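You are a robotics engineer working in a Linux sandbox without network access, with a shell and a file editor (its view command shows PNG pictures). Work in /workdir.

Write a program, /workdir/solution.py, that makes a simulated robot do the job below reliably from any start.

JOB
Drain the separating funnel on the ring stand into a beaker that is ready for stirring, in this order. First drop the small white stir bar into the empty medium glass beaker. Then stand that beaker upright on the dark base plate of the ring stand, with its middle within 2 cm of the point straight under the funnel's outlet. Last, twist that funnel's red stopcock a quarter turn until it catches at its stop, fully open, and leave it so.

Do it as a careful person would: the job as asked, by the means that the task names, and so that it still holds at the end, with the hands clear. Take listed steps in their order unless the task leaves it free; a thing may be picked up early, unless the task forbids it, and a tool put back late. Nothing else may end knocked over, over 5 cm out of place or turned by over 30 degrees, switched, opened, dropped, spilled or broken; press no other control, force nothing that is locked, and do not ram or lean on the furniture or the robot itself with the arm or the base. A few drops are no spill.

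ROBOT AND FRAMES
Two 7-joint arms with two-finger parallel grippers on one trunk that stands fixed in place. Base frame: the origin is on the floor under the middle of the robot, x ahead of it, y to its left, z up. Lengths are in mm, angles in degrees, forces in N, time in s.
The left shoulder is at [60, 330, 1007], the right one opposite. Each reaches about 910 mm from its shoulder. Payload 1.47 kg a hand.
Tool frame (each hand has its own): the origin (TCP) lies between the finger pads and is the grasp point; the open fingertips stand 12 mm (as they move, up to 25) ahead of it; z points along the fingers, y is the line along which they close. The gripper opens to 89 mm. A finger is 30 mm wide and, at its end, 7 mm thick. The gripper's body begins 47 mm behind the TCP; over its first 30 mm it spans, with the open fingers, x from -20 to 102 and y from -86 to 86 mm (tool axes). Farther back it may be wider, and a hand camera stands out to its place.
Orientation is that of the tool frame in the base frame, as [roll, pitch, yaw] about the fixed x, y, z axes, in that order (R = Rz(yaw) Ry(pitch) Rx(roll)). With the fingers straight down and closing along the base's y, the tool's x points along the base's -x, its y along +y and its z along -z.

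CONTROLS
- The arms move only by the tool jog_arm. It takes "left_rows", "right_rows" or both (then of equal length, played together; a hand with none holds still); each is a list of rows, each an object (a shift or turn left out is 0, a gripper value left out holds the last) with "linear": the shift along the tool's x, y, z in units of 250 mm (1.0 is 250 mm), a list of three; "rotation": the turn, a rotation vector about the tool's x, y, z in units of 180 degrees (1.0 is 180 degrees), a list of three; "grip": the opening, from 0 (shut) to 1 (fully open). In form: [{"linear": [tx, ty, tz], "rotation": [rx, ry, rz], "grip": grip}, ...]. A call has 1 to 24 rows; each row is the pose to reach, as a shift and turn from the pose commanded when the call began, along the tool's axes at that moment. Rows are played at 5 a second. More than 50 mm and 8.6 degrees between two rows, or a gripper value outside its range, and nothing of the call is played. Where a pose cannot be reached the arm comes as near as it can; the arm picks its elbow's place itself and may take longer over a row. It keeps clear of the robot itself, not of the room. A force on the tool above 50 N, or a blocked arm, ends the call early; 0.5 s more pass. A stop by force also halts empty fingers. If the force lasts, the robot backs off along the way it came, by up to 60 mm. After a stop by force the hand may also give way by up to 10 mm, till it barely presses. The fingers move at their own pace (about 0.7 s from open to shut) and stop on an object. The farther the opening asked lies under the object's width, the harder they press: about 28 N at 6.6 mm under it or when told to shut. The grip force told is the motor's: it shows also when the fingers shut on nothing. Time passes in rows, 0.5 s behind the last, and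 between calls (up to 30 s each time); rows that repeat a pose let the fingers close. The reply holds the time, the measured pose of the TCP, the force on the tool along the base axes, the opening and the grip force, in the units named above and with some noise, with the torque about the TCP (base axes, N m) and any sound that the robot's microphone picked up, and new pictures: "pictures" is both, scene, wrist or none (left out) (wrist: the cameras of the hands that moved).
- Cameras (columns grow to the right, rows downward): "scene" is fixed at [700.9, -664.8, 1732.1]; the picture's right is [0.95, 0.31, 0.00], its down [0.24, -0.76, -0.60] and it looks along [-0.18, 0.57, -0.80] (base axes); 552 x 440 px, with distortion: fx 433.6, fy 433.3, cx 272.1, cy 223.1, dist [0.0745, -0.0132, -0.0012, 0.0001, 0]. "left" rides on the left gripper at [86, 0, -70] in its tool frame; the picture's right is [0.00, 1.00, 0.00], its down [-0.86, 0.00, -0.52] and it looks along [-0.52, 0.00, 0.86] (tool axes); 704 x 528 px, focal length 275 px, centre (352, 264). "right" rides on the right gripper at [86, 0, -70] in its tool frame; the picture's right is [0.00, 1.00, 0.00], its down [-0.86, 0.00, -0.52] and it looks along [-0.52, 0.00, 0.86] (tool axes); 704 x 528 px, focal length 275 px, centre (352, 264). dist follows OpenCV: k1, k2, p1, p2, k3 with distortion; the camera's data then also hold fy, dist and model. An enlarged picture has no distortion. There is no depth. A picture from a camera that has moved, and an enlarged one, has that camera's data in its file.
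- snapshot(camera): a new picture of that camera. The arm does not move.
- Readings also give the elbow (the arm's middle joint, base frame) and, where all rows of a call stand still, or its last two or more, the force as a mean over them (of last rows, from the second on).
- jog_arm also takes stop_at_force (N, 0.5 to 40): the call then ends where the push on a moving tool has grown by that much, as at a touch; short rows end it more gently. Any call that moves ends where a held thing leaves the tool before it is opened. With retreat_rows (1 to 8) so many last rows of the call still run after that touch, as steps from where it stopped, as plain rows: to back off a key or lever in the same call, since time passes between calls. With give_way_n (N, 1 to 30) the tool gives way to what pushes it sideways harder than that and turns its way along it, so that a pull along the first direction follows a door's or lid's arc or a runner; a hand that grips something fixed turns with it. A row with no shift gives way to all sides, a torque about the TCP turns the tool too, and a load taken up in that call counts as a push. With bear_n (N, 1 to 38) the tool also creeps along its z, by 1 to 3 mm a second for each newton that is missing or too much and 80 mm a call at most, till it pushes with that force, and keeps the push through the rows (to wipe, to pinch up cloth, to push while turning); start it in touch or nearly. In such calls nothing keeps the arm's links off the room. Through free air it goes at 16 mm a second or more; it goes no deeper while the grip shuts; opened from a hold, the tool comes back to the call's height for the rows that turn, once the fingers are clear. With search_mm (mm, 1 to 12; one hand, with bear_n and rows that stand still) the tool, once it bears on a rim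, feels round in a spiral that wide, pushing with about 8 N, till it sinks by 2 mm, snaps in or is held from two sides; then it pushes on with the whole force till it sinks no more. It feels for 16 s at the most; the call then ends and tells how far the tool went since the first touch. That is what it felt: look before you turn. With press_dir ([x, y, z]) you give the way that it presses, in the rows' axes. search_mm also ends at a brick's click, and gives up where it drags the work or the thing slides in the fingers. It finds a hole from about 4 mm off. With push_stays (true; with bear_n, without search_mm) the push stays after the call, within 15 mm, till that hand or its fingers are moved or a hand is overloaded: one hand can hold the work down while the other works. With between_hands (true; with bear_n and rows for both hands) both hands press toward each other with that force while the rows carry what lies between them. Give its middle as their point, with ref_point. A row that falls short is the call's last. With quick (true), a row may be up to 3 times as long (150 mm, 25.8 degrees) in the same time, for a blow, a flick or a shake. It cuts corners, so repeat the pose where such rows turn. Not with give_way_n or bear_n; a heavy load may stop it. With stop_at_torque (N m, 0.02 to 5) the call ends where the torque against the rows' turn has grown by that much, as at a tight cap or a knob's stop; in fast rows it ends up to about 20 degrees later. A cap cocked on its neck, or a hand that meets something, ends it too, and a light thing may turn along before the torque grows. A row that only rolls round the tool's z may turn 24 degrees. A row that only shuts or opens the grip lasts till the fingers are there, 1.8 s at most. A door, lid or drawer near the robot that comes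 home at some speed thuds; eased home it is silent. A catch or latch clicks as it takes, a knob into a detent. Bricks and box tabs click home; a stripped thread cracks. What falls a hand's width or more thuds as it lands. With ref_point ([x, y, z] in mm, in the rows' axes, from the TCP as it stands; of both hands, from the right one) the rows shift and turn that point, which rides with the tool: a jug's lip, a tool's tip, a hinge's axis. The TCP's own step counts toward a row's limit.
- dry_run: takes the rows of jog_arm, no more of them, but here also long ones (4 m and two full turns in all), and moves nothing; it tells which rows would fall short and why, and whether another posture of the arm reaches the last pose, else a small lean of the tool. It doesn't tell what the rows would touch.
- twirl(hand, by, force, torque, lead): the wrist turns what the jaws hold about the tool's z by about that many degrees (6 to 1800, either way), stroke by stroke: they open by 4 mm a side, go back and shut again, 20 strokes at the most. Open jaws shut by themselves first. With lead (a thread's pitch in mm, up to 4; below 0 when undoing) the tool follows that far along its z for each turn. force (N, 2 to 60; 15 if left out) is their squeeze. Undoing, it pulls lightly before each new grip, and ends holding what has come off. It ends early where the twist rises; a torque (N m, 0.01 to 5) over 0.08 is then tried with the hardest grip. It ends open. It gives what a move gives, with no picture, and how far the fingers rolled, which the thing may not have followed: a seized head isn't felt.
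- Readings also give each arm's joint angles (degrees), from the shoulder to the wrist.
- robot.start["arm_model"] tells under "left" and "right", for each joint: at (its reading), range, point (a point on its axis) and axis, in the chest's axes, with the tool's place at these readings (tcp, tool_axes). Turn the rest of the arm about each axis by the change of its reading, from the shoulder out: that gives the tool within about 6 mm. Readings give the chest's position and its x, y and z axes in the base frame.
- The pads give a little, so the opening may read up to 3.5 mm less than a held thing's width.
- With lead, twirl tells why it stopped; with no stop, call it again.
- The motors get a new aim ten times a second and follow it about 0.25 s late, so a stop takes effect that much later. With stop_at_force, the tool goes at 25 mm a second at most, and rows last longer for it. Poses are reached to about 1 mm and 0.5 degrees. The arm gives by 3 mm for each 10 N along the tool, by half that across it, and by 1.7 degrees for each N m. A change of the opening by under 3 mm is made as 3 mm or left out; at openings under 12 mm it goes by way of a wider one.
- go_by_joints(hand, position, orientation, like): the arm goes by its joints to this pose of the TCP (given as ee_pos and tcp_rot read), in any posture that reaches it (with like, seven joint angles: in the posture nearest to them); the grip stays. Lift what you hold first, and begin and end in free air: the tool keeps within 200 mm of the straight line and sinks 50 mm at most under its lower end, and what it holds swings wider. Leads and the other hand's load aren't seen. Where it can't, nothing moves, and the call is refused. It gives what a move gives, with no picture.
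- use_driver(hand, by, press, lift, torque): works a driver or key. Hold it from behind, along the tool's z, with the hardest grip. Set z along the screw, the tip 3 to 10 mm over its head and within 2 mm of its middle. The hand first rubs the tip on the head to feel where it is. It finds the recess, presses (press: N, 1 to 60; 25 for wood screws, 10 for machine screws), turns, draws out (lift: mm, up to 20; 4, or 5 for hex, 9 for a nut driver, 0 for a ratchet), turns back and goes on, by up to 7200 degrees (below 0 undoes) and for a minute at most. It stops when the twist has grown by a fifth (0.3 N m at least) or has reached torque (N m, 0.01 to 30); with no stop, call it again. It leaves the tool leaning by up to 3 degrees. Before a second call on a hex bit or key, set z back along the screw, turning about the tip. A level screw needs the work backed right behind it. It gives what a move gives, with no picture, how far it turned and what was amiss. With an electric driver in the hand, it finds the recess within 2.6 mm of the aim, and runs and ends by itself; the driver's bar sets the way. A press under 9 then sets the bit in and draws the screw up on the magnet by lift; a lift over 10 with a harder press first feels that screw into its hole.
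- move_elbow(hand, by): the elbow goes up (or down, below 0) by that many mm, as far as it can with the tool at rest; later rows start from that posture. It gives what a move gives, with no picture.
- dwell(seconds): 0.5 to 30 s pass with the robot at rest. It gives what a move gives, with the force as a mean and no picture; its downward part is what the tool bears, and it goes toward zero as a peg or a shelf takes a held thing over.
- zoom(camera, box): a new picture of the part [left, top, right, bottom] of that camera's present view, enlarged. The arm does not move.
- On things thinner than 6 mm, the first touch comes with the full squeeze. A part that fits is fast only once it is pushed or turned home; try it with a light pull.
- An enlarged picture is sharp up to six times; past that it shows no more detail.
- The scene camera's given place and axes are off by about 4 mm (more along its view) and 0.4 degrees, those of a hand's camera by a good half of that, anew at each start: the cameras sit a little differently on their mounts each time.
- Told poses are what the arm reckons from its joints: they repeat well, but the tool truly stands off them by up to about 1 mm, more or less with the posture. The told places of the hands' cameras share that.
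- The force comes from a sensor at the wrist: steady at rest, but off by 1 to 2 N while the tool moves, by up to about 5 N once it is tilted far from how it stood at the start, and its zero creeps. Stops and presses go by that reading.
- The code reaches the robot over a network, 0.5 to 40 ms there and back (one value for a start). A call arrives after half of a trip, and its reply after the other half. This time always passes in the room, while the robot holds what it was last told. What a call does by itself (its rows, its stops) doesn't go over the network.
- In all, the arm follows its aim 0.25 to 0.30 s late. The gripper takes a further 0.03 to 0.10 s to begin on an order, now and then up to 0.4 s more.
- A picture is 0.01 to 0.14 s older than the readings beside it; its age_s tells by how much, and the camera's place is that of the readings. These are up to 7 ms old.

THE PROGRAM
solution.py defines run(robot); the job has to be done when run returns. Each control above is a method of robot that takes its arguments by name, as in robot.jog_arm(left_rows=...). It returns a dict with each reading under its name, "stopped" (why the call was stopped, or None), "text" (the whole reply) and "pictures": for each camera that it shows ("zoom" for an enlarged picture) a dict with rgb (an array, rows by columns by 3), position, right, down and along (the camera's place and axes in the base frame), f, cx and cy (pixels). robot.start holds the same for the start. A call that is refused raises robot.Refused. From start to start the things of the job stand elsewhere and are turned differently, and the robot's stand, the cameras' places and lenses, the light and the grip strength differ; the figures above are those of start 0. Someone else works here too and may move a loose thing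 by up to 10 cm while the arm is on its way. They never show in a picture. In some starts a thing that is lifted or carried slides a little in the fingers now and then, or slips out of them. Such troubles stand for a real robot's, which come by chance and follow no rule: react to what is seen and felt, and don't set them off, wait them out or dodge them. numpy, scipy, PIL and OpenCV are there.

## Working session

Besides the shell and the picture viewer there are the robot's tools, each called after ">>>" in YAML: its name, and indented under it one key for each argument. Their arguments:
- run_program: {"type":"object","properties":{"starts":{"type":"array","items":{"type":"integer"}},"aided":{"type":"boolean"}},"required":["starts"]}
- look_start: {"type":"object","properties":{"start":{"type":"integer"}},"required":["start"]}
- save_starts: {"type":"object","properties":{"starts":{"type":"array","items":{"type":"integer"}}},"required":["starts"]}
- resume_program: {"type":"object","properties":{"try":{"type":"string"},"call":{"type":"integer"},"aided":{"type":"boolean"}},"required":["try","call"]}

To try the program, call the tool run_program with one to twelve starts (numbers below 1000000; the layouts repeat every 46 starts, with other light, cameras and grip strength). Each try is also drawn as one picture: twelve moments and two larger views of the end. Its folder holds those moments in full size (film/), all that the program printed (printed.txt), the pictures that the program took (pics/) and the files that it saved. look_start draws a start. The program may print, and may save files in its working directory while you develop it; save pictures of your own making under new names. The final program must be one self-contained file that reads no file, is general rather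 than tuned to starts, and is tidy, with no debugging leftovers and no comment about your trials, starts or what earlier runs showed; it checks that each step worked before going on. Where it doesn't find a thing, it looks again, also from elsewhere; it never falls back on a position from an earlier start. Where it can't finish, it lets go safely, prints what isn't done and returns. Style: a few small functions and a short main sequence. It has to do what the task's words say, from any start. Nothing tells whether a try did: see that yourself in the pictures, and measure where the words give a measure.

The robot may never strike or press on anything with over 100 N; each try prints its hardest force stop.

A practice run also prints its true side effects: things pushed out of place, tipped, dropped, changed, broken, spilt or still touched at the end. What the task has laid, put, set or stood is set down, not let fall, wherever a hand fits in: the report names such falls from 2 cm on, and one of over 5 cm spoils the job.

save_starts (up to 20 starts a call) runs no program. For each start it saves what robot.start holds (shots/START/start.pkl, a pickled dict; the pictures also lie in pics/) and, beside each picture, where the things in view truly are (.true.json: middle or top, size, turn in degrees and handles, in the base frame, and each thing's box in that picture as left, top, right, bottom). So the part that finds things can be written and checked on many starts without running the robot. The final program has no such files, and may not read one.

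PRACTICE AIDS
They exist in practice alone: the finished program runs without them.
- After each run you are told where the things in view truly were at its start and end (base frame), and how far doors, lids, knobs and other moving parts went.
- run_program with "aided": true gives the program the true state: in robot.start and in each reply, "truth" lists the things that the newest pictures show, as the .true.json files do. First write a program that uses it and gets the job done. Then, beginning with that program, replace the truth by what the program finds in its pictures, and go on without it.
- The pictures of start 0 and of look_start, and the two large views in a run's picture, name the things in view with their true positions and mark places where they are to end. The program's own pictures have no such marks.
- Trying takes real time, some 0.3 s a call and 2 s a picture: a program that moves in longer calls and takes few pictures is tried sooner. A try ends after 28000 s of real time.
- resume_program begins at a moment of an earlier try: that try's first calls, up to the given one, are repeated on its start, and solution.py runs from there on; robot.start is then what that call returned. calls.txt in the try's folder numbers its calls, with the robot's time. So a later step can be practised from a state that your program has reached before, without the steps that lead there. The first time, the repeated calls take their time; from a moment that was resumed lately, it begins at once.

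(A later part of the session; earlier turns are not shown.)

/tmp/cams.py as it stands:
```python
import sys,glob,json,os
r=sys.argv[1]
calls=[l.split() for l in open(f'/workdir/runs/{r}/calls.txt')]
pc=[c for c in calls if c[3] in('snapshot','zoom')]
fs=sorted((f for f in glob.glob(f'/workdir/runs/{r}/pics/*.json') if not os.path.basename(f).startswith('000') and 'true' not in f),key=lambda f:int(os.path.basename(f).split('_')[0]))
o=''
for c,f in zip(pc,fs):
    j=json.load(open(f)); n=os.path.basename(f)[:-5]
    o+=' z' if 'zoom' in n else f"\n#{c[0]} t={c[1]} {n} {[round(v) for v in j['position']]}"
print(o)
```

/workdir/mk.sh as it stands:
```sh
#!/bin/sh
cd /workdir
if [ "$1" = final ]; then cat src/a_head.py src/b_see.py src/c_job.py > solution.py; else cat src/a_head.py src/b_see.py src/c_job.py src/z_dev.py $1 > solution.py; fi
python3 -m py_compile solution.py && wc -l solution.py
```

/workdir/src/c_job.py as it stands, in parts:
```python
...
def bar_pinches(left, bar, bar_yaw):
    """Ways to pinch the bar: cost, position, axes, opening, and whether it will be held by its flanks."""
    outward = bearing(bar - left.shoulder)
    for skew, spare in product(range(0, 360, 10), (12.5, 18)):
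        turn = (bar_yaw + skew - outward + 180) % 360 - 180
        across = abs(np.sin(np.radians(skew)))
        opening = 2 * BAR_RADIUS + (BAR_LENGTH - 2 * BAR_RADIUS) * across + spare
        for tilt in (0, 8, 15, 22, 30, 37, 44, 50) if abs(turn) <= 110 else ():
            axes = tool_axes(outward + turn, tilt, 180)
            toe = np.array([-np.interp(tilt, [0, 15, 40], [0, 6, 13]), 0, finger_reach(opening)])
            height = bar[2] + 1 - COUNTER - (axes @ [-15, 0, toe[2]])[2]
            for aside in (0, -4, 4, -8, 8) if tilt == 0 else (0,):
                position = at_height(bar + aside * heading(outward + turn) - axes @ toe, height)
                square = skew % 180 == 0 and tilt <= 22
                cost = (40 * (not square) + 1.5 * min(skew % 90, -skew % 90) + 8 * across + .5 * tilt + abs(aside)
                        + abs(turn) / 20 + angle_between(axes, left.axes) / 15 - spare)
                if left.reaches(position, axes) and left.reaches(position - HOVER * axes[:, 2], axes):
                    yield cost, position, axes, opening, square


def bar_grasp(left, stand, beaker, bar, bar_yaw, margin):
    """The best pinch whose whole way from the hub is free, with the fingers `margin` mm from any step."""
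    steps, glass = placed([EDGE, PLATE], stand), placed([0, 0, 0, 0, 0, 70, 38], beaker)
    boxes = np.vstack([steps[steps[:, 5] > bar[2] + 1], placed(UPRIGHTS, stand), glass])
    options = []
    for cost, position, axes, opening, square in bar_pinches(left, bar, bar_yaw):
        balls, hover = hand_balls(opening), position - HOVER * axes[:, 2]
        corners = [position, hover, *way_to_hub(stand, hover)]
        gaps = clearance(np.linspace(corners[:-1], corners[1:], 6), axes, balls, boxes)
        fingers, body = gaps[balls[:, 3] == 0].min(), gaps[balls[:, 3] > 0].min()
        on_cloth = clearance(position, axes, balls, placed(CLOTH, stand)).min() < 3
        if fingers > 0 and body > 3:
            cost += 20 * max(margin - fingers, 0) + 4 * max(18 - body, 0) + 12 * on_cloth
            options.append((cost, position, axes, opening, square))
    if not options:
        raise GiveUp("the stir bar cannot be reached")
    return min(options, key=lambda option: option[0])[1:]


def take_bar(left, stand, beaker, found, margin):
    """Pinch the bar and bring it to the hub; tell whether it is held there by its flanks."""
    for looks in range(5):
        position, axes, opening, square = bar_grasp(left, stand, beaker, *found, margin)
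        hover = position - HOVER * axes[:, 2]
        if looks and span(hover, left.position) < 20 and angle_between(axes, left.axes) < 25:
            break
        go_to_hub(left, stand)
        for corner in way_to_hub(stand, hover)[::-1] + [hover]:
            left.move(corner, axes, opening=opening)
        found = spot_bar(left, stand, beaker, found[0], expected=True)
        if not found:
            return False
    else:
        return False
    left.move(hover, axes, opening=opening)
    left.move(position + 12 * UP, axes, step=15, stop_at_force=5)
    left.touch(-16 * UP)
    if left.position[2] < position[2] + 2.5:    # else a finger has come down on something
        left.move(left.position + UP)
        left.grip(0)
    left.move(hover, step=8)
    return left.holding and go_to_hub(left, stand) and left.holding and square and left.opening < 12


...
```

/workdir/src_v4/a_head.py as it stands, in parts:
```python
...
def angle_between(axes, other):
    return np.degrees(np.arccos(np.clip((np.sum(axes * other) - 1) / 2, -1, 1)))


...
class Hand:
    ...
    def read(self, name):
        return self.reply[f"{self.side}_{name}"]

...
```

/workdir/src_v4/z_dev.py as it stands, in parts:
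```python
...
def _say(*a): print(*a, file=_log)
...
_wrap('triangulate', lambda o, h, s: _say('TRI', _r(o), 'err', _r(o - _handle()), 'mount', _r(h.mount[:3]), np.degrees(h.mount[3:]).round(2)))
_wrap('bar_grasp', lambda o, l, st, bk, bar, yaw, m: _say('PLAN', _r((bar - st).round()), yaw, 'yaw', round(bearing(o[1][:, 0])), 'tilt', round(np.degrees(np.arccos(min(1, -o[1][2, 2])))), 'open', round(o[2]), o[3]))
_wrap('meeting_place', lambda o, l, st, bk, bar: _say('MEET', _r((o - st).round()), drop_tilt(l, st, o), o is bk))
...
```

```bash
cd /workdir && python3 - <<'EOF'
p='src/c_job.py'; s=open(p).read()
s=s.replace('''                        + abs(turn) / 20 + angle_between(axes, left.axes) / 15 - spare)''','''                        + abs(turn) / 20 - spare)''')
s=s.replace('''def bar_grasp(left, stand, beaker, bar, bar_yaw, margin):
    """The best pinch whose whole way from the hub is free, with the fingers `margin` mm from any step."""
''','''def bar_grasp(left, stand, beaker, bar, bar_yaw, margin, firm):
    """The best pinch whose whole way from the hub is free, with the fingers `margin` mm from any step.

    With `firm` the hand keeps its present direction if it can.
    """
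''')
s=s.replace('''            cost += 20 * max(margin - fingers, 0) + 4 * max(18 - body, 0) + 12 * on_cloth
''','''            cost += 20 * max(margin - fingers, 0) + 4 * max(18 - body, 0) + 12 * on_cloth
            cost += angle_between(axes, left.axes) * (2 if firm else 1 / 15)
''')
s=s.replace("bar_grasp(left, stand, beaker, *found, margin)","bar_grasp(left, stand, beaker, *found, margin, firm=looks > 1)")
open(p,'w').write(s)
p='src/z_dev.py'; s=open(p).read()
s=s.replace("lambda o, l, st, bk, bar, yaw, m: _say('PLAN'","lambda o, l, st, bk, bar, yaw, m, firm: _say('PLAN'")
open(p,'w').write(s)
EOF
./mk.sh; sed -n '/^def bar_pinches/,/^def let_go_of_bar/p' src/c_job.py
```

```text
903 solution.py
def bar_pinches(left, bar, bar_yaw):
    """Ways to pinch the bar: cost, position, axes, opening, and whether it will be held by its flanks."""
    outward = bearing(bar - left.shoulder)
    for skew, spare in product(range(0, 360, 10), (12.5, 18)):
        turn = (bar_yaw + skew - outward + 180) % 360 - 180
        across = abs(np.sin(np.radians(skew)))
        opening = 2 * BAR_RADIUS + (BAR_LENGTH - 2 * BAR_RADIUS) * across + spare
        for tilt in (0, 8, 15, 22, 30, 37, 44, 50) if abs(turn) <= 110 else ():
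            axes = tool_axes(outward + turn, tilt, 180)
            toe = np.array([-np.interp(tilt, [0, 15, 40], [0, 6, 13]), 0, finger_reach(opening)])
            height = bar[2] + 1 - COUNTER - (axes @ [-15, 0, toe[2]])[2]
            for aside in (0, -4, 4, -8, 8) if tilt == 0 else (0,):
                position = at_height(bar + aside * heading(outward + turn) - axes @ toe, height)
                square = skew % 180 == 0 and tilt <= 22
                cost = (40 * (not square) + 1.5 * min(skew % 90, -skew % 90) + 8 * across + .5 * tilt + abs(aside)
                        + abs(turn) / 20 - spare)
                if left.reaches(position, axes) and left.reaches(position - HOVER * axes[:, 2], axes):
                    yield cost, position, axes, opening, square


def bar_grasp(left, stand, beaker, bar, bar_yaw, margin, firm):
    """The best pinch whose whole way from the hub is free, with the fingers `margin` mm from any step.

    With `firm` the hand keeps its present direction if it can.
    """
    steps, glass = placed([EDGE, PLATE], stand), placed([0, 0, 0, 0, 0, 70, 38], beaker)
    boxes = np.vstack([steps[steps[:, 5] > bar[2] + 1], placed(UPRIGHTS, stand), glass])
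    options = []
    for cost, position, axes, opening, square in bar_pinches(left, bar, bar_yaw):
        balls, hover = hand_balls(opening), position - HOVER * axes[:, 2]
        corners = [position, hover, *way_to_hub(stand, hover)]
        gaps = clearance(np.linspace(corners[:-1], corners[1:], 6), axes, balls, boxes)
        fingers, body = gaps[balls[:, 3] == 0].min(), gaps[balls[:, 3] > 0].min()
        on_cloth = clearance(position, axes, balls, placed(CLOTH, stand)).min() < 3
        if fingers > 0 and body > 3:
            cost += 20 * max(margin - fingers, 0) + 4 * max(18 - body, 0) + 12 * on_cloth
            cost += angle_between(axes, left.axes) * (2 if firm else 1 / 15)
            options.append((cost, position, axes, opening, square))
    if not options:
        raise GiveUp("the stir bar cannot be reached")
    return min(options, key=lambda option: option[0])[1:]


def take_bar(left, stand, beaker, found, margin):
    """Pinch the bar and bring it to the hub; tell whether it is held there by its flanks."""
    for looks in range(5):
        position, axes, opening, square = bar_grasp(left, stand, beaker, *found, margin, firm=looks > 1)
        hover = position - HOVER * axes[:, 2]
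        if looks and span(hover, left.position) < 20 and angle_between(axes, left.axes) < 25:
            break
        go_to_hub(left, stand)
        for corner in way_to_hub(stand, hover)[::-1] + [hover]:
            left.move(corner, axes, opening=opening)
        found = spot_bar(left, stand, beaker, found[0], expected=True)
        if not found:
            return False
    else:
        return False
    left.move(hover, axes, opening=opening)
    left.move(position + 12 * UP, axes, step=15, stop_at_force=5)
    left.touch(-16 * UP)
    if left.position[2] < position[2] + 2.5:    # else a finger has come down on something
        left.move(left.position + UP)
        left.grip(0)
    left.move(hover, step=8)
    return left.holding and go_to_hub(left, stand) and left.holding and square and left.opening < 12


def let_go_of_bar(left):
```

>>> run_program:
  starts: [167,172,150,166]
  aided: true

```text
start 167: the program ran to its end; ended at 193 s after 149 calls; force stops 0; side effects: none; picture: runs/031_start167/film.png
truly, at the start (base frame, mm): magnetic stir bar middle [607.0, 389.0, 904.0], turned -31.0 degrees; medium glass beaker middle [627.0, -128.0, 947.0], turned 10.0 degrees; ring stand base top [740.0, 70.0, 912.0], turned -90.0 degrees; ring stand stopcock middle [734.0, 70.0, 1084.0], turned to 0.0 degrees (shut 0.0, open 90.0); separating funnel middle [740.0, 70.0, 1161.0], turned 0.0 degrees
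truly, at the end (base frame, mm): magnetic stir bar middle [746.0, 67.0, 920.0], turned -30.0 degrees; medium glass beaker middle [738.0, 71.0, 959.0], turned 20.0 degrees; ring stand base top [740.0, 70.0, 912.0], turned -90.0 degrees; ring stand stopcock middle [734.0, 70.0, 1085.0], turned to 90.0 degrees (shut 0.0, open 90.0); separating funnel middle [740.0, 70.0, 1163.0], turned 0.0 degrees; ring stand middle [770.0, 70.0, 1150.0], turned -90.0 degrees; glass cloth middle [752.0, 398.0, 901.0], its own corners [[621.0, 515.0, 903.0], [633.0, 276.0, 901.0], [875.0, 286.0, 902.0], [863.0, 525.0, 901.0]], 100% lying open; dispenser head middle [790.0, -230.0, 1022.0], turned -90.0 degrees; dispenser piston middle [830.0, -230.0, 1166.0], slid to -0.0 (shut 0.0, open 30.0); dye bottle middle [830.0, -230.0, 992.0], turned -90.0 degrees
truly, parts that move: ring stand stopcock turns from 0 (shut) to 90 (open) degrees: 0 at the start, 0 to 90 on the way, 90 at the end; dispenser piston slides from 0 (shut) to 30 (open) mm: -0 at the start, -0 to -0 on the way, -0 at the end

start 172: the program ran to its end; ended at 197 s after 149 calls; force stops 0; side effects: none; picture: runs/031_start172/film.png
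truly, at the start (base frame, mm): magnetic stir bar middle [556.0, 199.0, 904.0], turned -67.0 degrees; medium glass beaker middle [599.0, -203.0, 947.0], turned 13.0 degrees; ring stand base top [690.0, 20.0, 912.0], turned -90.0 degrees; ring stand stopcock middle [684.0, 20.0, 1084.0], turned to 0.0 degrees (shut 0.0, open 90.0); separating funnel middle [690.0, 20.0, 1161.0], turned 0.0 degrees; ring stand middle [720.0, 20.0, 1150.0], turned -90.0 degrees
truly, at the end (base frame, mm): magnetic stir bar middle [697.0, 13.0, 920.0], turned -27.0 degrees; medium glass beaker middle [690.0, 21.0, 959.0], turned 27.0 degrees; ring stand base top [690.0, 20.0, 912.0], turned -90.0 degrees; ring stand stopcock middle [684.0, 20.0, 1085.0], turned to 90.0 degrees (shut 0.0, open 90.0); separating funnel middle [690.0, 20.0, 1163.0], turned 0.0 degrees; ring stand middle [720.0, 20.0, 1150.0], turned -90.0 degrees; glass cloth middle [702.0, 348.0, 901.0], its own corners [[571.0, 465.0, 903.0], [583.0, 226.0, 901.0], [825.0, 236.0, 902.0], [813.0, 475.0, 901.0]], 100% lying open; dispenser head middle [739.0, -280.0, 1022.0], turned -90.0 degrees; dispenser piston middle [780.0, -280.0, 1166.0], slid to -0.0 (shut 0.0, open 30.0); dye bottle middle [780.0, -280.0, 992.0], turned -90.0 degrees
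truly, parts that move: ring stand stopcock turns from 0 (shut) to 90 (open) degrees: 0 at the start, 0 to 90 on the way, 90 at the end; dispenser piston slides from 0 (shut) to 30 (open) mm: -0 at the start, -0 to -0 on the way, -0 at the end

start 150: the program ran to its end; ended at 183 s after 136 calls; force stops 0; side effects: none; picture: runs/031_start150/film.png
truly, at the start (base frame, mm): magnetic stir bar middle [704.0, 207.0, 904.0], turned -41.0 degrees; medium glass beaker middle [652.0, -260.0, 947.0], turned -172.0 degrees; ring stand base top [740.0, 70.0, 912.0], turned -90.0 degrees; ring stand stopcock middle [734.0, 70.0, 1084.0], turned to 0.0 degrees (shut 0.0, open 90.0); separating funnel middle [740.0, 70.0, 1161.0], turned 0.0 degrees
truly, at the end (base frame, mm): magnetic stir bar middle [740.0, 57.0, 920.0], turned -68.0 degrees; medium glass beaker middle [732.0, 68.0, 959.0], turned -147.0 degrees; ring stand base top [740.0, 70.0, 912.0], turned -90.0 degrees; ring stand stopcock middle [734.0, 70.0, 1085.0], turned to 90.0 degrees (shut 0.0, open 90.0); separating funnel middle [740.0, 70.0, 1163.0], turned 0.0 degrees; ring stand middle [770.0, 70.0, 1150.0], turned -90.0 degrees; glass cloth middle [752.0, 398.0, 901.0], its own corners [[621.0, 515.0, 903.0], [633.0, 276.0, 901.0], [875.0, 286.0, 902.0], [863.0, 525.0, 901.0]], 100% lying open; dispenser head middle [790.0, -230.0, 1022.0], turned -90.0 degrees; dispenser piston middle [830.0, -230.0, 1166.0], slid to -0.0 (shut 0.0, open 30.0); dye bottle middle [830.0, -230.0, 992.0], turned -90.0 degrees
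truly, parts that move: ring stand stopcock turns from 0 (shut) to 90 (open) degrees: 0 at the start, 0 to 90 on the way, 90 at the end; dispenser piston slides from 0 (shut) to 30 (open) mm: -0 at the start, -0 to -0 on the way, -0 at the end

start 166: the program ran to its end; ended at 274 s after 202 calls; force stops 0; side effects: none; picture: runs/031_start166/film.png
truly, at the start (base frame, mm): magnetic stir bar middle [606.0, 361.0, 904.0], turned 126.0 degrees; medium glass beaker middle [743.0, -133.0, 947.0], turned -93.0 degrees; ring stand base top [740.0, 20.0, 912.0], turned -90.0 degrees; ring stand stopcock middle [734.0, 20.0, 1084.0], turned to 0.0 degrees (shut 0.0, open 90.0); separating funnel middle [740.0, 20.0, 1161.0], turned 0.0 degrees
truly, at the end (base frame, mm): magnetic stir bar middle [742.0, 20.0, 920.0], turned 148.0 degrees; medium glass beaker middle [740.0, 20.0, 959.0], turned -82.0 degrees; ring stand base top [740.0, 20.0, 912.0], turned -90.0 degrees; ring stand stopcock middle [734.0, 20.0, 1085.0], turned to 90.0 degrees (shut 0.0, open 90.0); separating funnel middle [740.0, 20.0, 1163.0], turned 0.0 degrees; ring stand middle [770.0, 20.0, 1150.0], turned -90.0 degrees; glass cloth middle [752.0, 348.0, 901.0], its own corners [[621.0, 465.0, 903.0], [633.0, 226.0, 901.0], [875.0, 236.0, 902.0], [863.0, 475.0, 901.0]], 100% lying open; dispenser head middle [790.0, -280.0, 1022.0], turned -90.0 degrees; dispenser piston middle [830.0, -280.0, 1166.0], slid to -0.0 (shut 0.0, open 30.0); dye bottle middle [830.0, -280.0, 992.0], turned -90.0 degrees
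truly, parts that move: ring stand stopcock turns from 0 (shut) to 90 (open) degrees: 0 at the start, 0 to 90 on the way, 90 at the end; dispenser piston slides from 0 (shut) to 30 (open) mm: -0 at the start, -0 to -0 on the way, -0 at the end
```

```bash
cd /workdir && python3 ev.py '031*'; grep -E '^(BAR|PLAN|TAKE|DROP)|l p=.*TOUCH' runs/031_start166/log.txt | cut -c1-170; grep -E '^(BEAKER|TRI)' runs/031_start150/log.txt | cut -c1-150
```

```text
031_start150 bk 0.53/3.6 bar 0.68/0.8 in 0.68 j4 44 | #102r touch z=991.0
031_start166 bk 0.61/3.5 bar 0.71/2.3 in 0.7 j4 46 | HANDLE-none; askew; askew; #105l the held thing left the tool; TAKE_BAR False
031_start167 bk 0.65/3.5 bar 0.88/4.3 in 0.6 j4 46 | askew
031_start172 bk 0.51/4.6 bar 0.74/6.0 in 0.53 j4 46 | askew
BAR ([606.7, 359.6, 900.0], 126.0) err ([0.7, -1.4], 0) [0.92] true [606.0, 361.0, 904.0]
PLAN [-132.0, 340.0, 0.0] 126.0 yaw 6 tilt 15 open 45 False
BAR ([607.2, 361.6, 900.0], 126.0) err ([1.2, 0.6], 0) [0.88] true [606.0, 361.0, 904.0]
PLAN [-132.0, 342.0, 0.0] 126.0 yaw -54 tilt 22 open 20 True
BAR ([607.2, 360.6, 900.0], 126.0) err ([1.2, -0.4], 0) [0.71] true [606.0, 361.0, 904.0]
PLAN [-132.0, 341.0, 0.0] 126.0 yaw -54 tilt 22 open 20 True
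  #75 t=100.7 l p=[605.9, 361.6, 934.4] q=[-24, 10, 15, 114, 23, 48, -78] F=[0.3, -0.4, 1.0] w=19.7/0.1 stopped in row 10 (left hand): TOUCH 
TAKE_BAR False
BAR ([606.7, 359.6, 900.0], 126.0) err ([0.7, -1.4], 0) [0.9] true [606.0, 361.0, 904.0]
PLAN [-132.0, 340.0, 0.0] 126.0 yaw 6 tilt 30 open 45 False
BAR ([607.2, 362.1, 900.0], 126.0) err ([1.2, 1.1], 0) [0.9] true [606.0, 361.0, 904.0]
PLAN [-132.0, 342.0, 0.0] 126.0 yaw 6 tilt 22 open 45 False
  #102 t=138.1 l p=[605.5, 361.6, 927.8] q=[-44, 6, 40, 127, -10, 27, 10] F=[0.1, -0.2, 0.7] w=44.8/0.4 stopped in row 13 (left hand): TOUCH 
TAKE_BAR False
BAR ([605.7, 357.6, 900.0], 0.0) err ([0.7, -1.4], -1) [0.84] true [605.0, 359.0, 904.0]
PLAN [-134.0, 338.0, 0.0] 0.0 yaw 0 tilt 0 open 26 True
BAR ([607.2, 359.6, 900.0], 0.0) err ([2.2, 0.6], -1) [0.74] true [605.0, 359.0, 904.0]
PLAN [-132.0, 340.0, 0.0] 0.0 yaw 0 tilt 15 open 26 True
  #131 t=177.7 l p=[607.4, 358.9, 928.4] q=[-58, 14, 57, 119, -17, 40, 9] F=[0.1, 0.3, 0.7] w=25.9/0.1 stopped in row 13 (left hand): TOUCH 
TAKE_BAR True
DROP_BAR True
TRI [720.1, 69.7, 1084.7] err [0.1, -0.3, 0.7] mount [-1.1, -1.1, -0.3] [ 0.06 -0.08 -0.01]
BEAKER right [654.6, -260.3, 900.0] err [2.6, -0.3] [0.5, 0.68] true [652.0, -260.0, 947.0] 0
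BEAKER right [654.1, -259.3, 900.0] err [2.1, 0.7] [0.52, 0.68] true [652.0, -260.0, 947.0] 0
BEAKER right [654.1, -260.3, 900.0] err [2.1, -0.3] [0.44, 0.53] true [652.0, -260.0, 947.0] 0
BEAKER right [643.7, -54.6, 900.0] err [2.7, 2.4] [0.53, 0.63] true [641.0, -57.0, 947.0] 0
BEAKER left [642.2, -57.1, 900.0] err [1.2, -0.1] [0.59, 0.61] true [641.0, -57.0, 947.0] 0
BEAKER right [643.7, -55.6, 900.0] err [2.7, 1.4] [0.54, 0.64] true [641.0, -57.0, 947.0] 0
BEAKER right [643.2, -55.6, 900.0] err [2.2, 1.4] [0.48, 0.53] true [641.0, -57.0, 947.0] 0
BEAKER right [732.6, 69.1, 912.0] err [0.6, 1.1] [0.55, 0.61] true [732.0, 68.0, 959.0] 0
TRI [720.2, 69.6, 1085.0] err [0.2, -0.4, 1.0] mount [-1.1, -1.1, -0.3] [ 0.06 -0.1  -0.02]
BEAKER right [732.6, 69.1, 912.0] err [0.6, 1.1] [0.64, 0.72] true [732.0, 68.0, 959.0] 0
```

```bash
cd /workdir && ./mk.sh final && rm -rf src_v4 && cp -r src src_v4 && md5sum solution.py && awk 'length>120{print FNR": "length}' solution.py; grep -n -i -E 'truth|pickle|open\(|trial|debug|_say|TODO' solution.py; python3 - <<'EOF'
import ast,re
s=open('/workdir/solution.py').read(); t=ast.parse(s)
names=[n.name for n in ast.walk(t) if isinstance(n,(ast.FunctionDef,ast.ClassDef))]+[x.id for n in t.body if isinstance(n,ast.Assign) for g in n.targets for x in ast.walk(g) if isinstance(x,ast.Name)]+[a.asname or a.name for n in t.body if isinstance(n,(ast.Import,ast.ImportFrom)) for a in n.names]
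print('used once:',[n for n in names if len(re.findall(r'\b'+n+r'\b',s))<2])
EOF
```

```text
841 solution.py
d98d556c67a892bd97fc100deec257a5  solution.py
used once: ['__init__']
```

>>> run_program:
  starts: [174,175,176,177,178,179,180,181,182,183,184,185]

```text
start 174: the program ran to its end; ended at 228 s after 173 calls; force stops 0; side effects: none; picture: runs/032_start174/film.png
truly, at the start (base frame, mm): magnetic stir bar middle [656.0, -7.0, 904.0], turned 38.0 degrees; medium glass beaker middle [739.0, -144.0, 947.0], turned 24.0 degrees; ring stand base top [790.0, 20.0, 912.0], turned -90.0 degrees; ring stand stopcock middle [784.0, 20.0, 1084.0], turned to 0.0 degrees (shut 0.0, open 90.0)
truly, at the end (base frame, mm): magnetic stir bar middle [783.0, 28.0, 920.0], turned 166.0 degrees; medium glass beaker middle [790.0, 20.0, 959.0], turned 35.0 degrees; ring stand base top [790.0, 20.0, 912.0], turned -90.0 degrees; ring stand stopcock middle [784.0, 20.0, 1085.0], turned to 90.0 degrees (shut 0.0, open 90.0); separating funnel middle [790.0, 20.0, 1163.0], turned 0.0 degrees; ring stand middle [820.0, 20.0, 1150.0], turned -90.0 degrees; glass cloth middle [802.0, 348.0, 901.0], its own corners [[671.0, 465.0, 903.0], [683.0, 226.0, 901.0], [925.0, 236.0, 902.0], [913.0, 475.0, 901.0]], 100% lying open; dispenser head middle [839.0, -280.0, 1022.0], turned -90.0 degrees; dispenser piston middle [880.0, -280.0, 1166.0], slid to -0.0 (shut 0.0, open 30.0); dye bottle middle [880.0, -280.0, 992.0], turned -90.0 degrees
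truly, parts that move: ring stand stopcock turns from 0 (shut) to 90 (open) degrees: 0 at the start, 0 to 90 on the way, 90 at the end; dispenser piston slides from 0 (shut) to 30 (open) mm: -0 at the start, -0 to -0 on the way, -0 at the end

start 175: the program ran to its end; ended at 232 s after 172 calls; force stops 0; side effects: none; picture: runs/032_start175/film.png
truly, at the start (base frame, mm): magnetic stir bar middle [671.0, -34.0, 904.0], turned 57.0 degrees; medium glass beaker middle [722.0, -212.0, 947.0], turned -93.0 degrees; ring stand base top [790.0, -30.0, 912.0], turned -90.0 degrees; ring stand stopcock middle [784.0, -30.0, 1084.0], turned to 0.0 degrees (shut 0.0, open 90.0); separating funnel middle [790.0, -30.0, 1161.0], turned 0.0 degrees
truly, at the end (base frame, mm): magnetic stir bar middle [782.0, -25.0, 920.0], turned -19.0 degrees; medium glass beaker middle [784.0, -31.0, 959.0], turned -85.0 degrees; ring stand base top [790.0, -30.0, 912.0], turned -90.0 degrees; ring stand stopcock middle [784.0, -30.0, 1085.0], turned to 90.0 degrees (shut 0.0, open 90.0); separating funnel middle [790.0, -30.0, 1163.0], turned 0.0 degrees; ring stand middle [820.0, -30.0, 1150.0], turned -90.0 degrees; glass cloth middle [802.0, 298.0, 901.0], its own corners [[671.0, 415.0, 903.0], [683.0, 176.0, 901.0], [925.0, 186.0, 902.0], [913.0, 425.0, 901.0]], 100% lying open; dispenser head middle [839.0, -330.0, 1022.0], turned -90.0 degrees; dispenser piston middle [880.0, -330.0, 1166.0], slid to -0.0 (shut 0.0, open 30.0); dye bottle middle [880.0, -330.0, 992.0], turned -90.0 degrees
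truly, parts that move: ring stand stopcock turns from 0 (shut) to 90 (open) degrees: 0 at the start, 0 to 90 on the way, 90 at the end; dispenser piston slides from 0 (shut) to 30 (open) mm: -0 at the start, -0 to -0 on the way, -0 at the end

start 176: the program ran to its end; ended at 179 s after 137 calls; force stops 0; side effects: none; picture: runs/032_start176/film.png
truly, at the start (base frame, mm): magnetic stir bar middle [629.0, 58.0, 904.0], turned -170.0 degrees; medium glass beaker middle [654.0, -278.0, 947.0], turned -113.0 degrees; ring stand base top [740.0, 20.0, 912.0], turned -90.0 degrees; ring stand stopcock middle [734.0, 20.0, 1084.0], turned to 0.0 degrees (shut 0.0, open 90.0); separating funnel middle [740.0, 20.0, 1161.0], turned 0.0 degrees
truly, at the end (base frame, mm): magnetic stir bar middle [749.0, 20.0, 920.0], turned -77.0 degrees; medium glass beaker middle [737.0, 21.0, 959.0], turned -88.0 degrees; ring stand base top [740.0, 20.0, 912.0], turned -90.0 degrees; ring stand stopcock middle [734.0, 20.0, 1085.0], turned to 90.0 degrees (shut 0.0, open 90.0); separating funnel middle [740.0, 20.0, 1163.0], turned 0.0 degrees; ring stand middle [770.0, 20.0, 1150.0], turned -90.0 degrees; glass cloth middle [752.0, 348.0, 901.0], its own corners [[621.0, 465.0, 903.0], [633.0, 226.0, 901.0], [875.0, 236.0, 902.0], [863.0, 475.0, 901.0]], 100% lying open; dispenser head middle [790.0, -280.0, 1022.0], turned -90.0 degrees; dispenser piston middle [830.0, -280.0, 1166.0], slid to -0.0 (shut 0.0, open 30.0); dye bottle middle [830.0, -280.0, 992.0], turned -90.0 degrees
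truly, parts that move: ring stand stopcock turns from 0 (shut) to 90 (open) degrees: 0 at the start, 0 to 90 on the way, 90 at the end; dispenser piston slides from 0 (shut) to 30 (open) mm: -0 at the start, -0 to -0 on the way, -0 at the end

start 177: the program ran to its end; ended at 228 s after 171 calls; force stops 0; side effects: none; picture: runs/032_start177/film.png
truly, at the start (base frame, mm): magnetic stir bar middle [670.0, 87.0, 904.0], turned -16.0 degrees; medium glass beaker middle [752.0, -85.0, 947.0], turned 101.0 degrees; ring stand base top [790.0, 70.0, 912.0], turned -90.0 degrees; ring stand stopcock middle [784.0, 70.0, 1084.0], turned to 0.0 degrees (shut 0.0, open 90.0)
truly, at the end (base frame, mm): magnetic stir bar middle [793.0, 64.0, 920.0], turned -35.0 degrees; medium glass beaker middle [781.0, 68.0, 959.0], turned 100.0 degrees; ring stand base top [790.0, 70.0, 912.0], turned -90.0 degrees; ring stand stopcock middle [784.0, 70.0, 1085.0], turned to 90.0 degrees (shut 0.0, open 90.0); separating funnel middle [790.0, 70.0, 1163.0], turned 0.0 degrees; ring stand middle [820.0, 70.0, 1150.0], turned -90.0 degrees; glass cloth middle [802.0, 398.0, 901.0], its own corners [[671.0, 515.0, 903.0], [683.0, 276.0, 901.0], [925.0, 286.0, 902.0], [913.0, 525.0, 901.0]], 100% lying open; dispenser head middle [840.0, -230.0, 1022.0], turned -90.0 degrees; dispenser piston middle [880.0, -230.0, 1166.0], slid to -0.0 (shut 0.0, open 30.0); dye bottle middle [880.0, -230.0, 992.0], turned -90.0 degrees
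truly, parts that move: ring stand stopcock turns from 0 (shut) to 90 (open) degrees: 0 at the start, 0 to 90 on the way, 90 at the end; dispenser piston slides from 0 (shut) to 30 (open) mm: -0 at the start, -0 to -0 on the way, -0 at the end

start 178: the program ran to its end; ended at 237 s after 179 calls; force stops 0; side effects: none; picture: runs/032_start178/film.png
truly, at the start (base frame, mm): magnetic stir bar middle [602.0, 98.0, 904.0], turned -63.0 degrees; medium glass beaker middle [668.0, -240.0, 947.0], turned 125.0 degrees; ring stand base top [740.0, -30.0, 912.0], turned -90.0 degrees; ring stand stopcock middle [734.0, -30.0, 1084.0], turned to 0.0 degrees (shut 0.0, open 90.0); separating funnel middle [740.0, -30.0, 1161.0], turned 0.0 degrees
truly, at the end (base frame, mm): magnetic stir bar middle [738.0, -34.0, 920.0], turned -167.0 degrees; medium glass beaker middle [737.0, -30.0, 959.0], turned 146.0 degrees; ring stand base top [740.0, -30.0, 912.0], turned -90.0 degrees; ring stand stopcock middle [734.0, -30.0, 1085.0], turned to 90.0 degrees (shut 0.0, open 90.0); separating funnel middle [740.0, -30.0, 1163.0], turned 0.0 degrees; ring stand middle [770.0, -30.0, 1150.0], turned -90.0 degrees; glass cloth middle [752.0, 298.0, 901.0], its own corners [[621.0, 415.0, 903.0], [633.0, 176.0, 901.0], [875.0, 186.0, 902.0], [863.0, 425.0, 901.0]], 100% lying open; dispenser head middle [789.0, -330.0, 1022.0], turned -90.0 degrees; dispenser piston middle [830.0, -330.0, 1166.0], slid to -0.0 (shut 0.0, open 30.0); dye bottle middle [830.0, -330.0, 992.0], turned -90.0 degrees
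truly, parts that move: ring stand stopcock turns from 0 (shut) to 90 (open) degrees: 0 at the start, 0 to 90 on the way, 90 at the end; dispenser piston slides from 0 (shut) to 30 (open) mm: -0 at the start, -0 to -0 on the way, -0 at the end

start 179: the program ran to its end; ended at 273 s after 203 calls; force stops 0; side effects: none; picture: runs/032_start179/film.png
truly, at the start (base frame, mm): magnetic stir bar middle [844.0, 199.0, 904.0], turned 144.0 degrees; medium glass beaker middle [629.0, -249.0, 947.0], turned 159.0 degrees; ring stand base top [740.0, 20.0, 912.0], turned -90.0 degrees; ring stand stopcock middle [734.0, 20.0, 1084.0], turned to 0.0 degrees (shut 0.0, open 90.0)
truly, at the end (base frame, mm): magnetic stir bar middle [735.0, 21.0, 920.0], turned -35.0 degrees; medium glass beaker middle [740.0, 21.0, 959.0], turned -173.0 degrees; ring stand base top [740.0, 20.0, 912.0], turned -90.0 degrees; ring stand stopcock middle [734.0, 20.0, 1085.0], turned to 90.0 degrees (shut 0.0, open 90.0); separating funnel middle [740.0, 20.0, 1163.0], turned 0.0 degrees; ring stand middle [770.0, 20.0, 1150.0], turned -90.0 degrees; glass cloth middle [752.0, 348.0, 901.0], its own corners [[621.0, 465.0, 903.0], [633.0, 226.0, 901.0], [875.0, 236.0, 902.0], [863.0, 475.0, 901.0]], 100% lying open; dispenser head middle [789.0, -280.0, 1022.0], turned -90.0 degrees; dispenser piston middle [830.0, -280.0, 1166.0], slid to -0.0 (shut 0.0, open 30.0); dye bottle middle [830.0, -280.0, 992.0], turned -90.0 degrees
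truly, parts that move: ring stand stopcock turns from 0 (shut) to 90 (open) degrees: 0 at the start, 0 to 90 on the way, 90 at the end; dispenser piston slides from 0 (shut) to 30 (open) mm: -0 at the start, -0 to -0 on the way, -0 at the end

start 180: the program ran to its end; ended at 186 s after 136 calls; force stops 0; side effects: none; picture: runs/032_start180/film.png
truly, at the start (base frame, mm): magnetic stir bar middle [757.0, 170.0, 904.0], turned -33.0 degrees; medium glass beaker middle [654.0, -312.0, 947.0], turned -96.0 degrees; ring stand base top [690.0, 70.0, 912.0], turned -90.0 degrees; ring stand stopcock middle [684.0, 70.0, 1084.0], turned to 0.0 degrees (shut 0.0, open 90.0); separating funnel middle [690.0, 70.0, 1161.0], turned 0.0 degrees
truly, at the end (base frame, mm): magnetic stir bar middle [691.0, 84.0, 920.0], turned -41.0 degrees; medium glass beaker middle [690.0, 70.0, 959.0], turned -64.0 degrees; ring stand base top [690.0, 70.0, 912.0], turned -90.0 degrees; ring stand stopcock middle [684.0, 70.0, 1085.0], turned to 90.0 degrees (shut 0.0, open 90.0); separating funnel middle [690.0, 70.0, 1163.0], turned 0.0 degrees; ring stand middle [720.0, 70.0, 1150.0], turned -90.0 degrees; glass cloth middle [702.0, 398.0, 901.0], its own corners [[571.0, 515.0, 903.0], [583.0, 276.0, 901.0], [825.0, 286.0, 902.0], [813.0, 525.0, 901.0]], 100% lying open; dispenser head middle [740.0, -230.0, 1022.0], turned -90.0 degrees; dispenser piston middle [780.0, -230.0, 1166.0], slid to -0.0 (shut 0.0, open 30.0); dye bottle middle [780.0, -230.0, 992.0], turned -90.0 degrees
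truly, parts that move: ring stand stopcock turns from 0 (shut) to 90 (open) degrees: 0 at the start, 0 to 90 on the way, 90 at the end; dispenser piston slides from 0 (shut) to 30 (open) mm: -0 at the start, -0 to -0 on the way, -0 at the end

start 181: the program ran to its end; ended at 232 s after 171 calls; force stops 0; side effects: none; picture: runs/032_start181/film.png
truly, at the start (base frame, mm): magnetic stir bar middle [799.0, 228.0, 904.0], turned -98.0 degrees; medium glass beaker middle [739.0, -108.0, 947.0], turned 89.0 degrees; ring stand base top [740.0, 70.0, 912.0], turned -90.0 degrees; ring stand stopcock middle [734.0, 70.0, 1084.0], turned to 0.0 degrees (shut 0.0, open 90.0)
truly, at the end (base frame, mm): magnetic stir bar middle [740.0, 68.0, 920.0], turned -29.0 degrees; medium glass beaker middle [738.0, 70.0, 959.0], turned 101.0 degrees; ring stand base top [740.0, 70.0, 912.0], turned -90.0 degrees; ring stand stopcock middle [733.0, 70.0, 1085.0], turned to 89.8 degrees (shut 0.0, open 90.0); separating funnel middle [740.0, 70.0, 1163.0], turned 0.0 degrees; ring stand middle [770.0, 70.0, 1150.0], turned -90.0 degrees; glass cloth middle [752.0, 398.0, 901.0], its own corners [[621.0, 515.0, 903.0], [633.0, 276.0, 901.0], [875.0, 286.0, 902.0], [863.0, 525.0, 901.0]], 100% lying open; dispenser head middle [790.0, -230.0, 1022.0], turned -90.0 degrees; dispenser piston middle [830.0, -230.0, 1166.0], slid to -0.0 (shut 0.0, open 30.0); dye bottle middle [830.0, -230.0, 992.0], turned -90.0 degrees
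truly, parts that move: ring stand stopcock turns from 0 (shut) to 90 (open) degrees: 0 at the start, 0 to 90 on the way, 89.8 at the end; dispenser piston slides from 0 (shut) to 30 (open) mm: -0 at the start, -0 to -0 on the way, -0 at the end

start 182: the program ran to its end; ended at 223 s after 166 calls; force stops 0; side effects: none; picture: runs/032_start182/film.png
truly, at the start (base frame, mm): magnetic stir bar middle [554.0, 171.0, 904.0], turned -121.0 degrees; medium glass beaker middle [585.0, -288.0, 947.0], turned -27.0 degrees; ring stand base top [690.0, 20.0, 912.0], turned -90.0 degrees; ring stand stopcock middle [684.0, 20.0, 1084.0], turned to 0.0 degrees (shut 0.0, open 90.0); separating funnel middle [690.0, 20.0, 1161.0], turned 0.0 degrees
truly, at the end (base frame, mm): magnetic stir bar middle [694.0, 20.0, 920.0], turned 146.0 degrees; medium glass beaker middle [690.0, 21.0, 959.0], turned -3.0 degrees; ring stand base top [690.0, 20.0, 912.0], turned -90.0 degrees; ring stand stopcock middle [684.0, 20.0, 1085.0], turned to 90.0 degrees (shut 0.0, open 90.0); separating funnel middle [690.0, 20.0, 1163.0], turned 0.0 degrees; ring stand middle [720.0, 20.0, 1150.0], turned -90.0 degrees; glass cloth middle [702.0, 348.0, 901.0], its own corners [[571.0, 465.0, 903.0], [583.0, 226.0, 901.0], [825.0, 236.0, 902.0], [813.0, 475.0, 901.0]], 100% lying open; dispenser head middle [739.0, -280.0, 1022.0], turned -90.0 degrees; dispenser piston middle [780.0, -280.0, 1166.0], slid to -0.0 (shut 0.0, open 30.0); dye bottle middle [780.0, -280.0, 992.0], turned -90.0 degrees
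truly, parts that move: ring stand stopcock turns from 0 (shut) to 90 (open) degrees: 0 at the start, 0 to 90 on the way, 90 at the end; dispenser piston slides from 0 (shut) to 30 (open) mm: -0 at the start, -0 to -0 on the way, -0 at the end

start 183: the program ran to its end; ended at 146 s after 115 calls; force stops 0; side effects: none; picture: runs/032_start183/film.png
truly, at the start (base frame, mm): magnetic stir bar middle [815.0, 178.0, 904.0], turned 14.0 degrees; medium glass beaker middle [591.0, -112.0, 947.0], turned 98.0 degrees; ring stand base top [690.0, 20.0, 912.0], turned -90.0 degrees; ring stand stopcock middle [684.0, 20.0, 1084.0], turned to 0.0 degrees (shut 0.0, open 90.0); separating funnel middle [690.0, 20.0, 1161.0], turned 0.0 degrees
truly, at the end (base frame, mm): magnetic stir bar middle [688.0, 10.0, 920.0], turned -15.0 degrees; medium glass beaker middle [683.0, 19.0, 959.0], turned 102.0 degrees; ring stand base top [690.0, 20.0, 912.0], turned -90.0 degrees; ring stand stopcock middle [684.0, 20.0, 1085.0], turned to 90.0 degrees (shut 0.0, open 90.0); separating funnel middle [690.0, 20.0, 1163.0], turned 0.0 degrees; ring stand middle [720.0, 20.0, 1150.0], turned -90.0 degrees; glass cloth middle [702.0, 348.0, 901.0], its own corners [[571.0, 465.0, 903.0], [583.0, 226.0, 901.0], [825.0, 236.0, 902.0], [813.0, 475.0, 901.0]], 100% lying open; dispenser head middle [739.0, -280.0, 1022.0], turned -90.0 degrees; dispenser piston middle [780.0, -280.0, 1166.0], slid to -0.0 (shut 0.0, open 30.0); dye bottle middle [780.0, -280.0, 992.0], turned -90.0 degrees
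truly, parts that move: ring stand stopcock turns from 0 (shut) to 90 (open) degrees: 0 at the start, 0 to 90 on the way, 90 at the end; dispenser piston slides from 0 (shut) to 30 (open) mm: -0 at the start, -0 to -0 on the way, -0 at the end

start 184: the program ran to its end; ended at 250 s after 189 calls; force stops 0; side effects: none; picture: runs/032_start184/film.png
truly, at the start (base frame, mm): magnetic stir bar middle [603.0, 47.0, 904.0], turned -82.0 degrees; medium glass beaker middle [655.0, -408.0, 947.0], turned -79.0 degrees; ring stand base top [740.0, -30.0, 912.0], turned -90.0 degrees; ring stand stopcock middle [734.0, -30.0, 1084.0], turned to 0.0 degrees (shut 0.0, open 90.0); separating funnel middle [740.0, -30.0, 1161.0], turned 0.0 degrees; ring stand middle [770.0, -30.0, 1150.0], turned -90.0 degrees; glass cloth middle [752.0, 298.0, 901.0], its own corners [[621.0, 415.0, 903.0], [633.0, 176.0, 901.0], [875.0, 186.0, 902.0], [863.0, 425.0, 901.0]], 100% lying open
truly, at the end (base frame, mm): magnetic stir bar middle [744.0, -28.0, 920.0], turned 146.0 degrees; medium glass beaker middle [740.0, -31.0, 959.0], turned -44.0 degrees; ring stand base top [740.0, -30.0, 912.0], turned -90.0 degrees; ring stand stopcock middle [734.0, -30.0, 1085.0], turned to 90.0 degrees (shut 0.0, open 90.0); separating funnel middle [740.0, -30.0, 1163.0], turned 0.0 degrees; ring stand middle [770.0, -30.0, 1150.0], turned -90.0 degrees; glass cloth middle [752.0, 298.0, 901.0], its own corners [[621.0, 415.0, 903.0], [633.0, 176.0, 901.0], [875.0, 186.0, 902.0], [863.0, 425.0, 901.0]], 100% lying open; dispenser head middle [790.0, -330.0, 1022.0], turned -90.0 degrees; dispenser piston middle [830.0, -330.0, 1166.0], slid to -0.0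 (shut 0.0, open 30.0); dye bottle middle [830.0, -330.0, 992.0], turned -90.0 degrees
truly, parts that move: ring stand stopcock turns from 0 (shut) to 90 (open) degrees: 0 at the start, 0 to 90 on the way, 90 at the end; dispenser piston slides from 0 (shut) to 30 (open) mm: -0 at the start, -0 to -0 on the way, -0 at the end

start 185: the program ran to its end; ended at 155 s after 122 calls; force stops 0; side effects: none; picture: runs/032_start185/film.png
truly, at the start (base frame, mm): magnetic stir bar middle [627.0, 209.0, 904.0], turned 135.0 degrees; medium glass beaker middle [666.0, -152.0, 947.0], turned -60.0 degrees; ring stand base top [690.0, 20.0, 912.0], turned -90.0 degrees; ring stand stopcock middle [684.0, 20.0, 1084.0], turned to 0.0 degrees (shut 0.0, open 90.0); separating funnel middle [690.0, 20.0, 1161.0], turned 0.0 degrees; dispenser piston middle [780.0, -280.0, 1166.0], slid to -0.0 (shut 0.0, open 30.0); dispenser head middle [740.0, -280.0, 1022.0], turned -90.0 degrees
truly, at the end (base frame, mm): magnetic stir bar middle [684.0, 7.0, 920.0], turned -33.0 degrees; medium glass beaker middle [690.0, 20.0, 959.0], turned -47.0 degrees; ring stand base top [690.0, 20.0, 912.0], turned -90.0 degrees; ring stand stopcock middle [684.0, 20.0, 1085.0], turned to 90.0 degrees (shut 0.0, open 90.0); separating funnel middle [690.0, 20.0, 1163.0], turned 0.0 degrees; ring stand middle [720.0, 20.0, 1150.0], turned -90.0 degrees; glass cloth middle [702.0, 348.0, 901.0], its own corners [[571.0, 465.0, 903.0], [583.0, 226.0, 901.0], [825.0, 236.0, 902.0], [813.0, 475.0, 901.0]], 100% lying open; dispenser head middle [740.0, -280.0, 1022.0], turned -90.0 degrees; dispenser piston middle [780.0, -280.0, 1166.0], slid to -0.0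 (shut 0.0, open 30.0); dye bottle middle [780.0, -280.0, 992.0], turned -90.0 degrees
truly, parts that move: ring stand stopcock turns from 0 (shut) to 90 (open) degrees: 0 at the start, 0 to 90 on the way, 90 at the end; dispenser piston slides from 0 (shut) to 30 (open) mm: -0 at the start, -0 to -0 on the way, -0 at the end
```

```bash
cd /workdir && for s in 177 179 181 182 184; do echo == $s; cat runs/032_start$s/printed.txt; python3 /tmp/cams.py 032_start$s | awk 'NF{printf "%s %s%s%s%s %s; ", $1, substr($3,5,1), $4,$5,$6, NF-6}'; echo; done; tail -13 runs/032_start181/calls.txt | tr '\n' ';'; echo; tail -13 runs/032_start180/calls.txt | tr '\n' ';'
```

```text
== 177
#4 r[290,-132,1269] 1; #8 r[502,64,1193] 1; #12 r[580,64,998] 1; #16 r[580,151,1084] 1; #23 r[525,-166,1173] 1; #30 l[648,234,1236] 1; #34 r[548,-85,1060] 1; #38 r[584,-84,1013] 1; #50 r[487,-67,1062] 1; #61 l[683,89,1072] 1; #80 r[525,-166,1174] 1; #87 l[648,234,1236] 1; #96 l[762,198,1041] 1; #112 l[735,-84,1128] 1; #120 l[691,-52,1170] 0; #125 r[488,-70,1062] 1; #129 r[524,-67,1014] 1; #141 r[588,38,1078] 1; #145 r[508,68,1194] 1; #149 r[588,70,998] 1; #153 r[588,154,1084] 1; #156 r[588,154,1084] 1; #159 r[588,154,1084] 1; #170 r[584,70,1170] 1; 
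== 179
#4 r[290,-131,1269] 2; #9 r[461,23,1193] 1; #13 r[541,23,998] 1; #17 r[540,108,1085] 1; #24 r[474,-213,1174] 1; #31 l[597,186,1236] 1; #35 r[430,-204,1060] 1; #39 r[464,-212,1014] 1; #43 r[465,-250,1061] 1; #47 r[498,-258,1014] 1; #59 r[436,-109,1070] 1; #70 l[853,187,1072] 1; #89 r[475,-212,1173] 1; #96 l[598,184,1236] 1; #105 l[708,146,1039] 1; #121 l[676,-142,1125] 1; #129 l[628,-113,1168] 0; #134 r[426,-111,1062] 1; #138 r[461,-111,1014] 1; #153 r[426,-109,1070] 1; #157 r[420,-110,1062] 1; #161 r[454,-110,1013] 1; #173 r[535,-4,1074] 1; #177 r[458,21,1193] 1; #181 r[538,23,998] 1; #185 r[537,107,1084] 1; #188 r[537,107,1084] 1; #191 r[537,108,1084] 1; #202 r[536,20,1170] 1; 
== 181
#4 r[291,-131,1269] 1; #8 r[466,71,1194] 1; #12 r[548,71,998] 1; #16 r[546,156,1083] 1; #23 r[476,-166,1174] 1; #30 l[601,234,1236] 1; #34 r[535,-103,1061] 1; #38 r[574,-102,1013] 1; #50 r[438,-76,1061] 1; #61 l[848,218,1059] 1; #80 r[476,-166,1175] 1; #87 l[600,234,1235] 1; #96 l[617,123,1040] 1; #112 l[698,-98,1119] 1; #120 l[639,-56,1168] 0; #125 r[434,-78,1062] 1; #129 r[473,-72,1014] 1; #141 r[540,34,1073] 1; #145 r[460,68,1193] 1; #149 r[538,70,999] 1; #153 r[539,155,1084] 1; #156 r[539,155,1084] 1; #159 r[539,155,1084] 1; #170 r[536,69,1171] 1; 
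== 182
#4 r[291,-130,1268] 2; #9 r[413,17,1193] 1; #13 r[492,18,999] 1; #17 r[492,103,1084] 1; #24 r[426,-216,1174] 1; #31 l[550,184,1236] 1; #35 r[389,-235,1062] 1; #39 r[423,-241,1013] 1; #51 r[388,-116,1062] 1; #62 l[606,171,1060] 1; #75 r[426,-214,1174] 1; #82 l[549,183,1236] 1; #91 l[630,182,1053] 1; #107 l[647,-147,1119] 1; #115 l[592,-102,1169] 0; #120 r[389,-114,1062] 1; #124 r[425,-113,1013] 1; #136 r[488,-12,1074] 1; #140 r[409,20,1193] 1; #144 r[490,20,998] 1; #148 r[490,105,1084] 1; #151 r[490,106,1084] 1; #154 r[490,105,1084] 1; #165 r[487,19,1171] 1; 
== 184
#4 r[292,-131,1268] 2; #9 r[460,-33,1193] 1; #13 r[538,-32,1000] 1; #17 r[540,53,1084] 1; #24 r[477,-267,1174] 1; #31 l[600,135,1236] 1; #35 r[474,-314,1063] 1; #39 r[507,-331,1012] 1; #43 r[529,-375,1061] 1; #47 r[558,-396,1015] 1; #59 r[440,-143,1060] 1; #70 l[696,46,1039] 1; #79 l[637,45,1066] 1; #98 r[478,-265,1174] 1; #105 l[600,136,1235] 1; #114 l[625,24,1040] 1; #130 l[677,-184,1132] 1; #138 l[640,-152,1169] 0; #143 r[440,-144,1062] 1; #147 r[476,-146,1013] 1; #159 r[538,-44,1073] 1; #163 r[460,-30,1193] 1; #167 r[541,-30,999] 1; #171 r[540,53,1084] 1; #174 r[540,53,1084] 1; #177 r[540,53,1084] 1; #188 r[537,-30,1169] 1; 
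159 212.9 s snapshot;160 213.0 s zoom;161 214.1 s jog_arm;162 215.1 s dwell;163 217.6 s jog_arm;164 219.3 s jog_arm;165 223.8 s jog_arm;166 226.8 s jog_arm;167 228.6 s jog_arm;168 231.1 s jog_arm;169 232.1 s dwell;170 232.1 s snapshot;171 232.1 s zoom;
124 168.1 s snapshot;125 168.1 s zoom;126 169.3 s jog_arm;127 170.3 s dwell;128 172.7 s jog_arm;129 173.9 s jog_arm;130 178.4 s jog_arm;131 181.4 s jog_arm;132 182.4 s jog_arm;133 185.2 s jog_arm;134 186.2 s dwell;135 186.2 s snapshot;136 186.2 s zoom;
```

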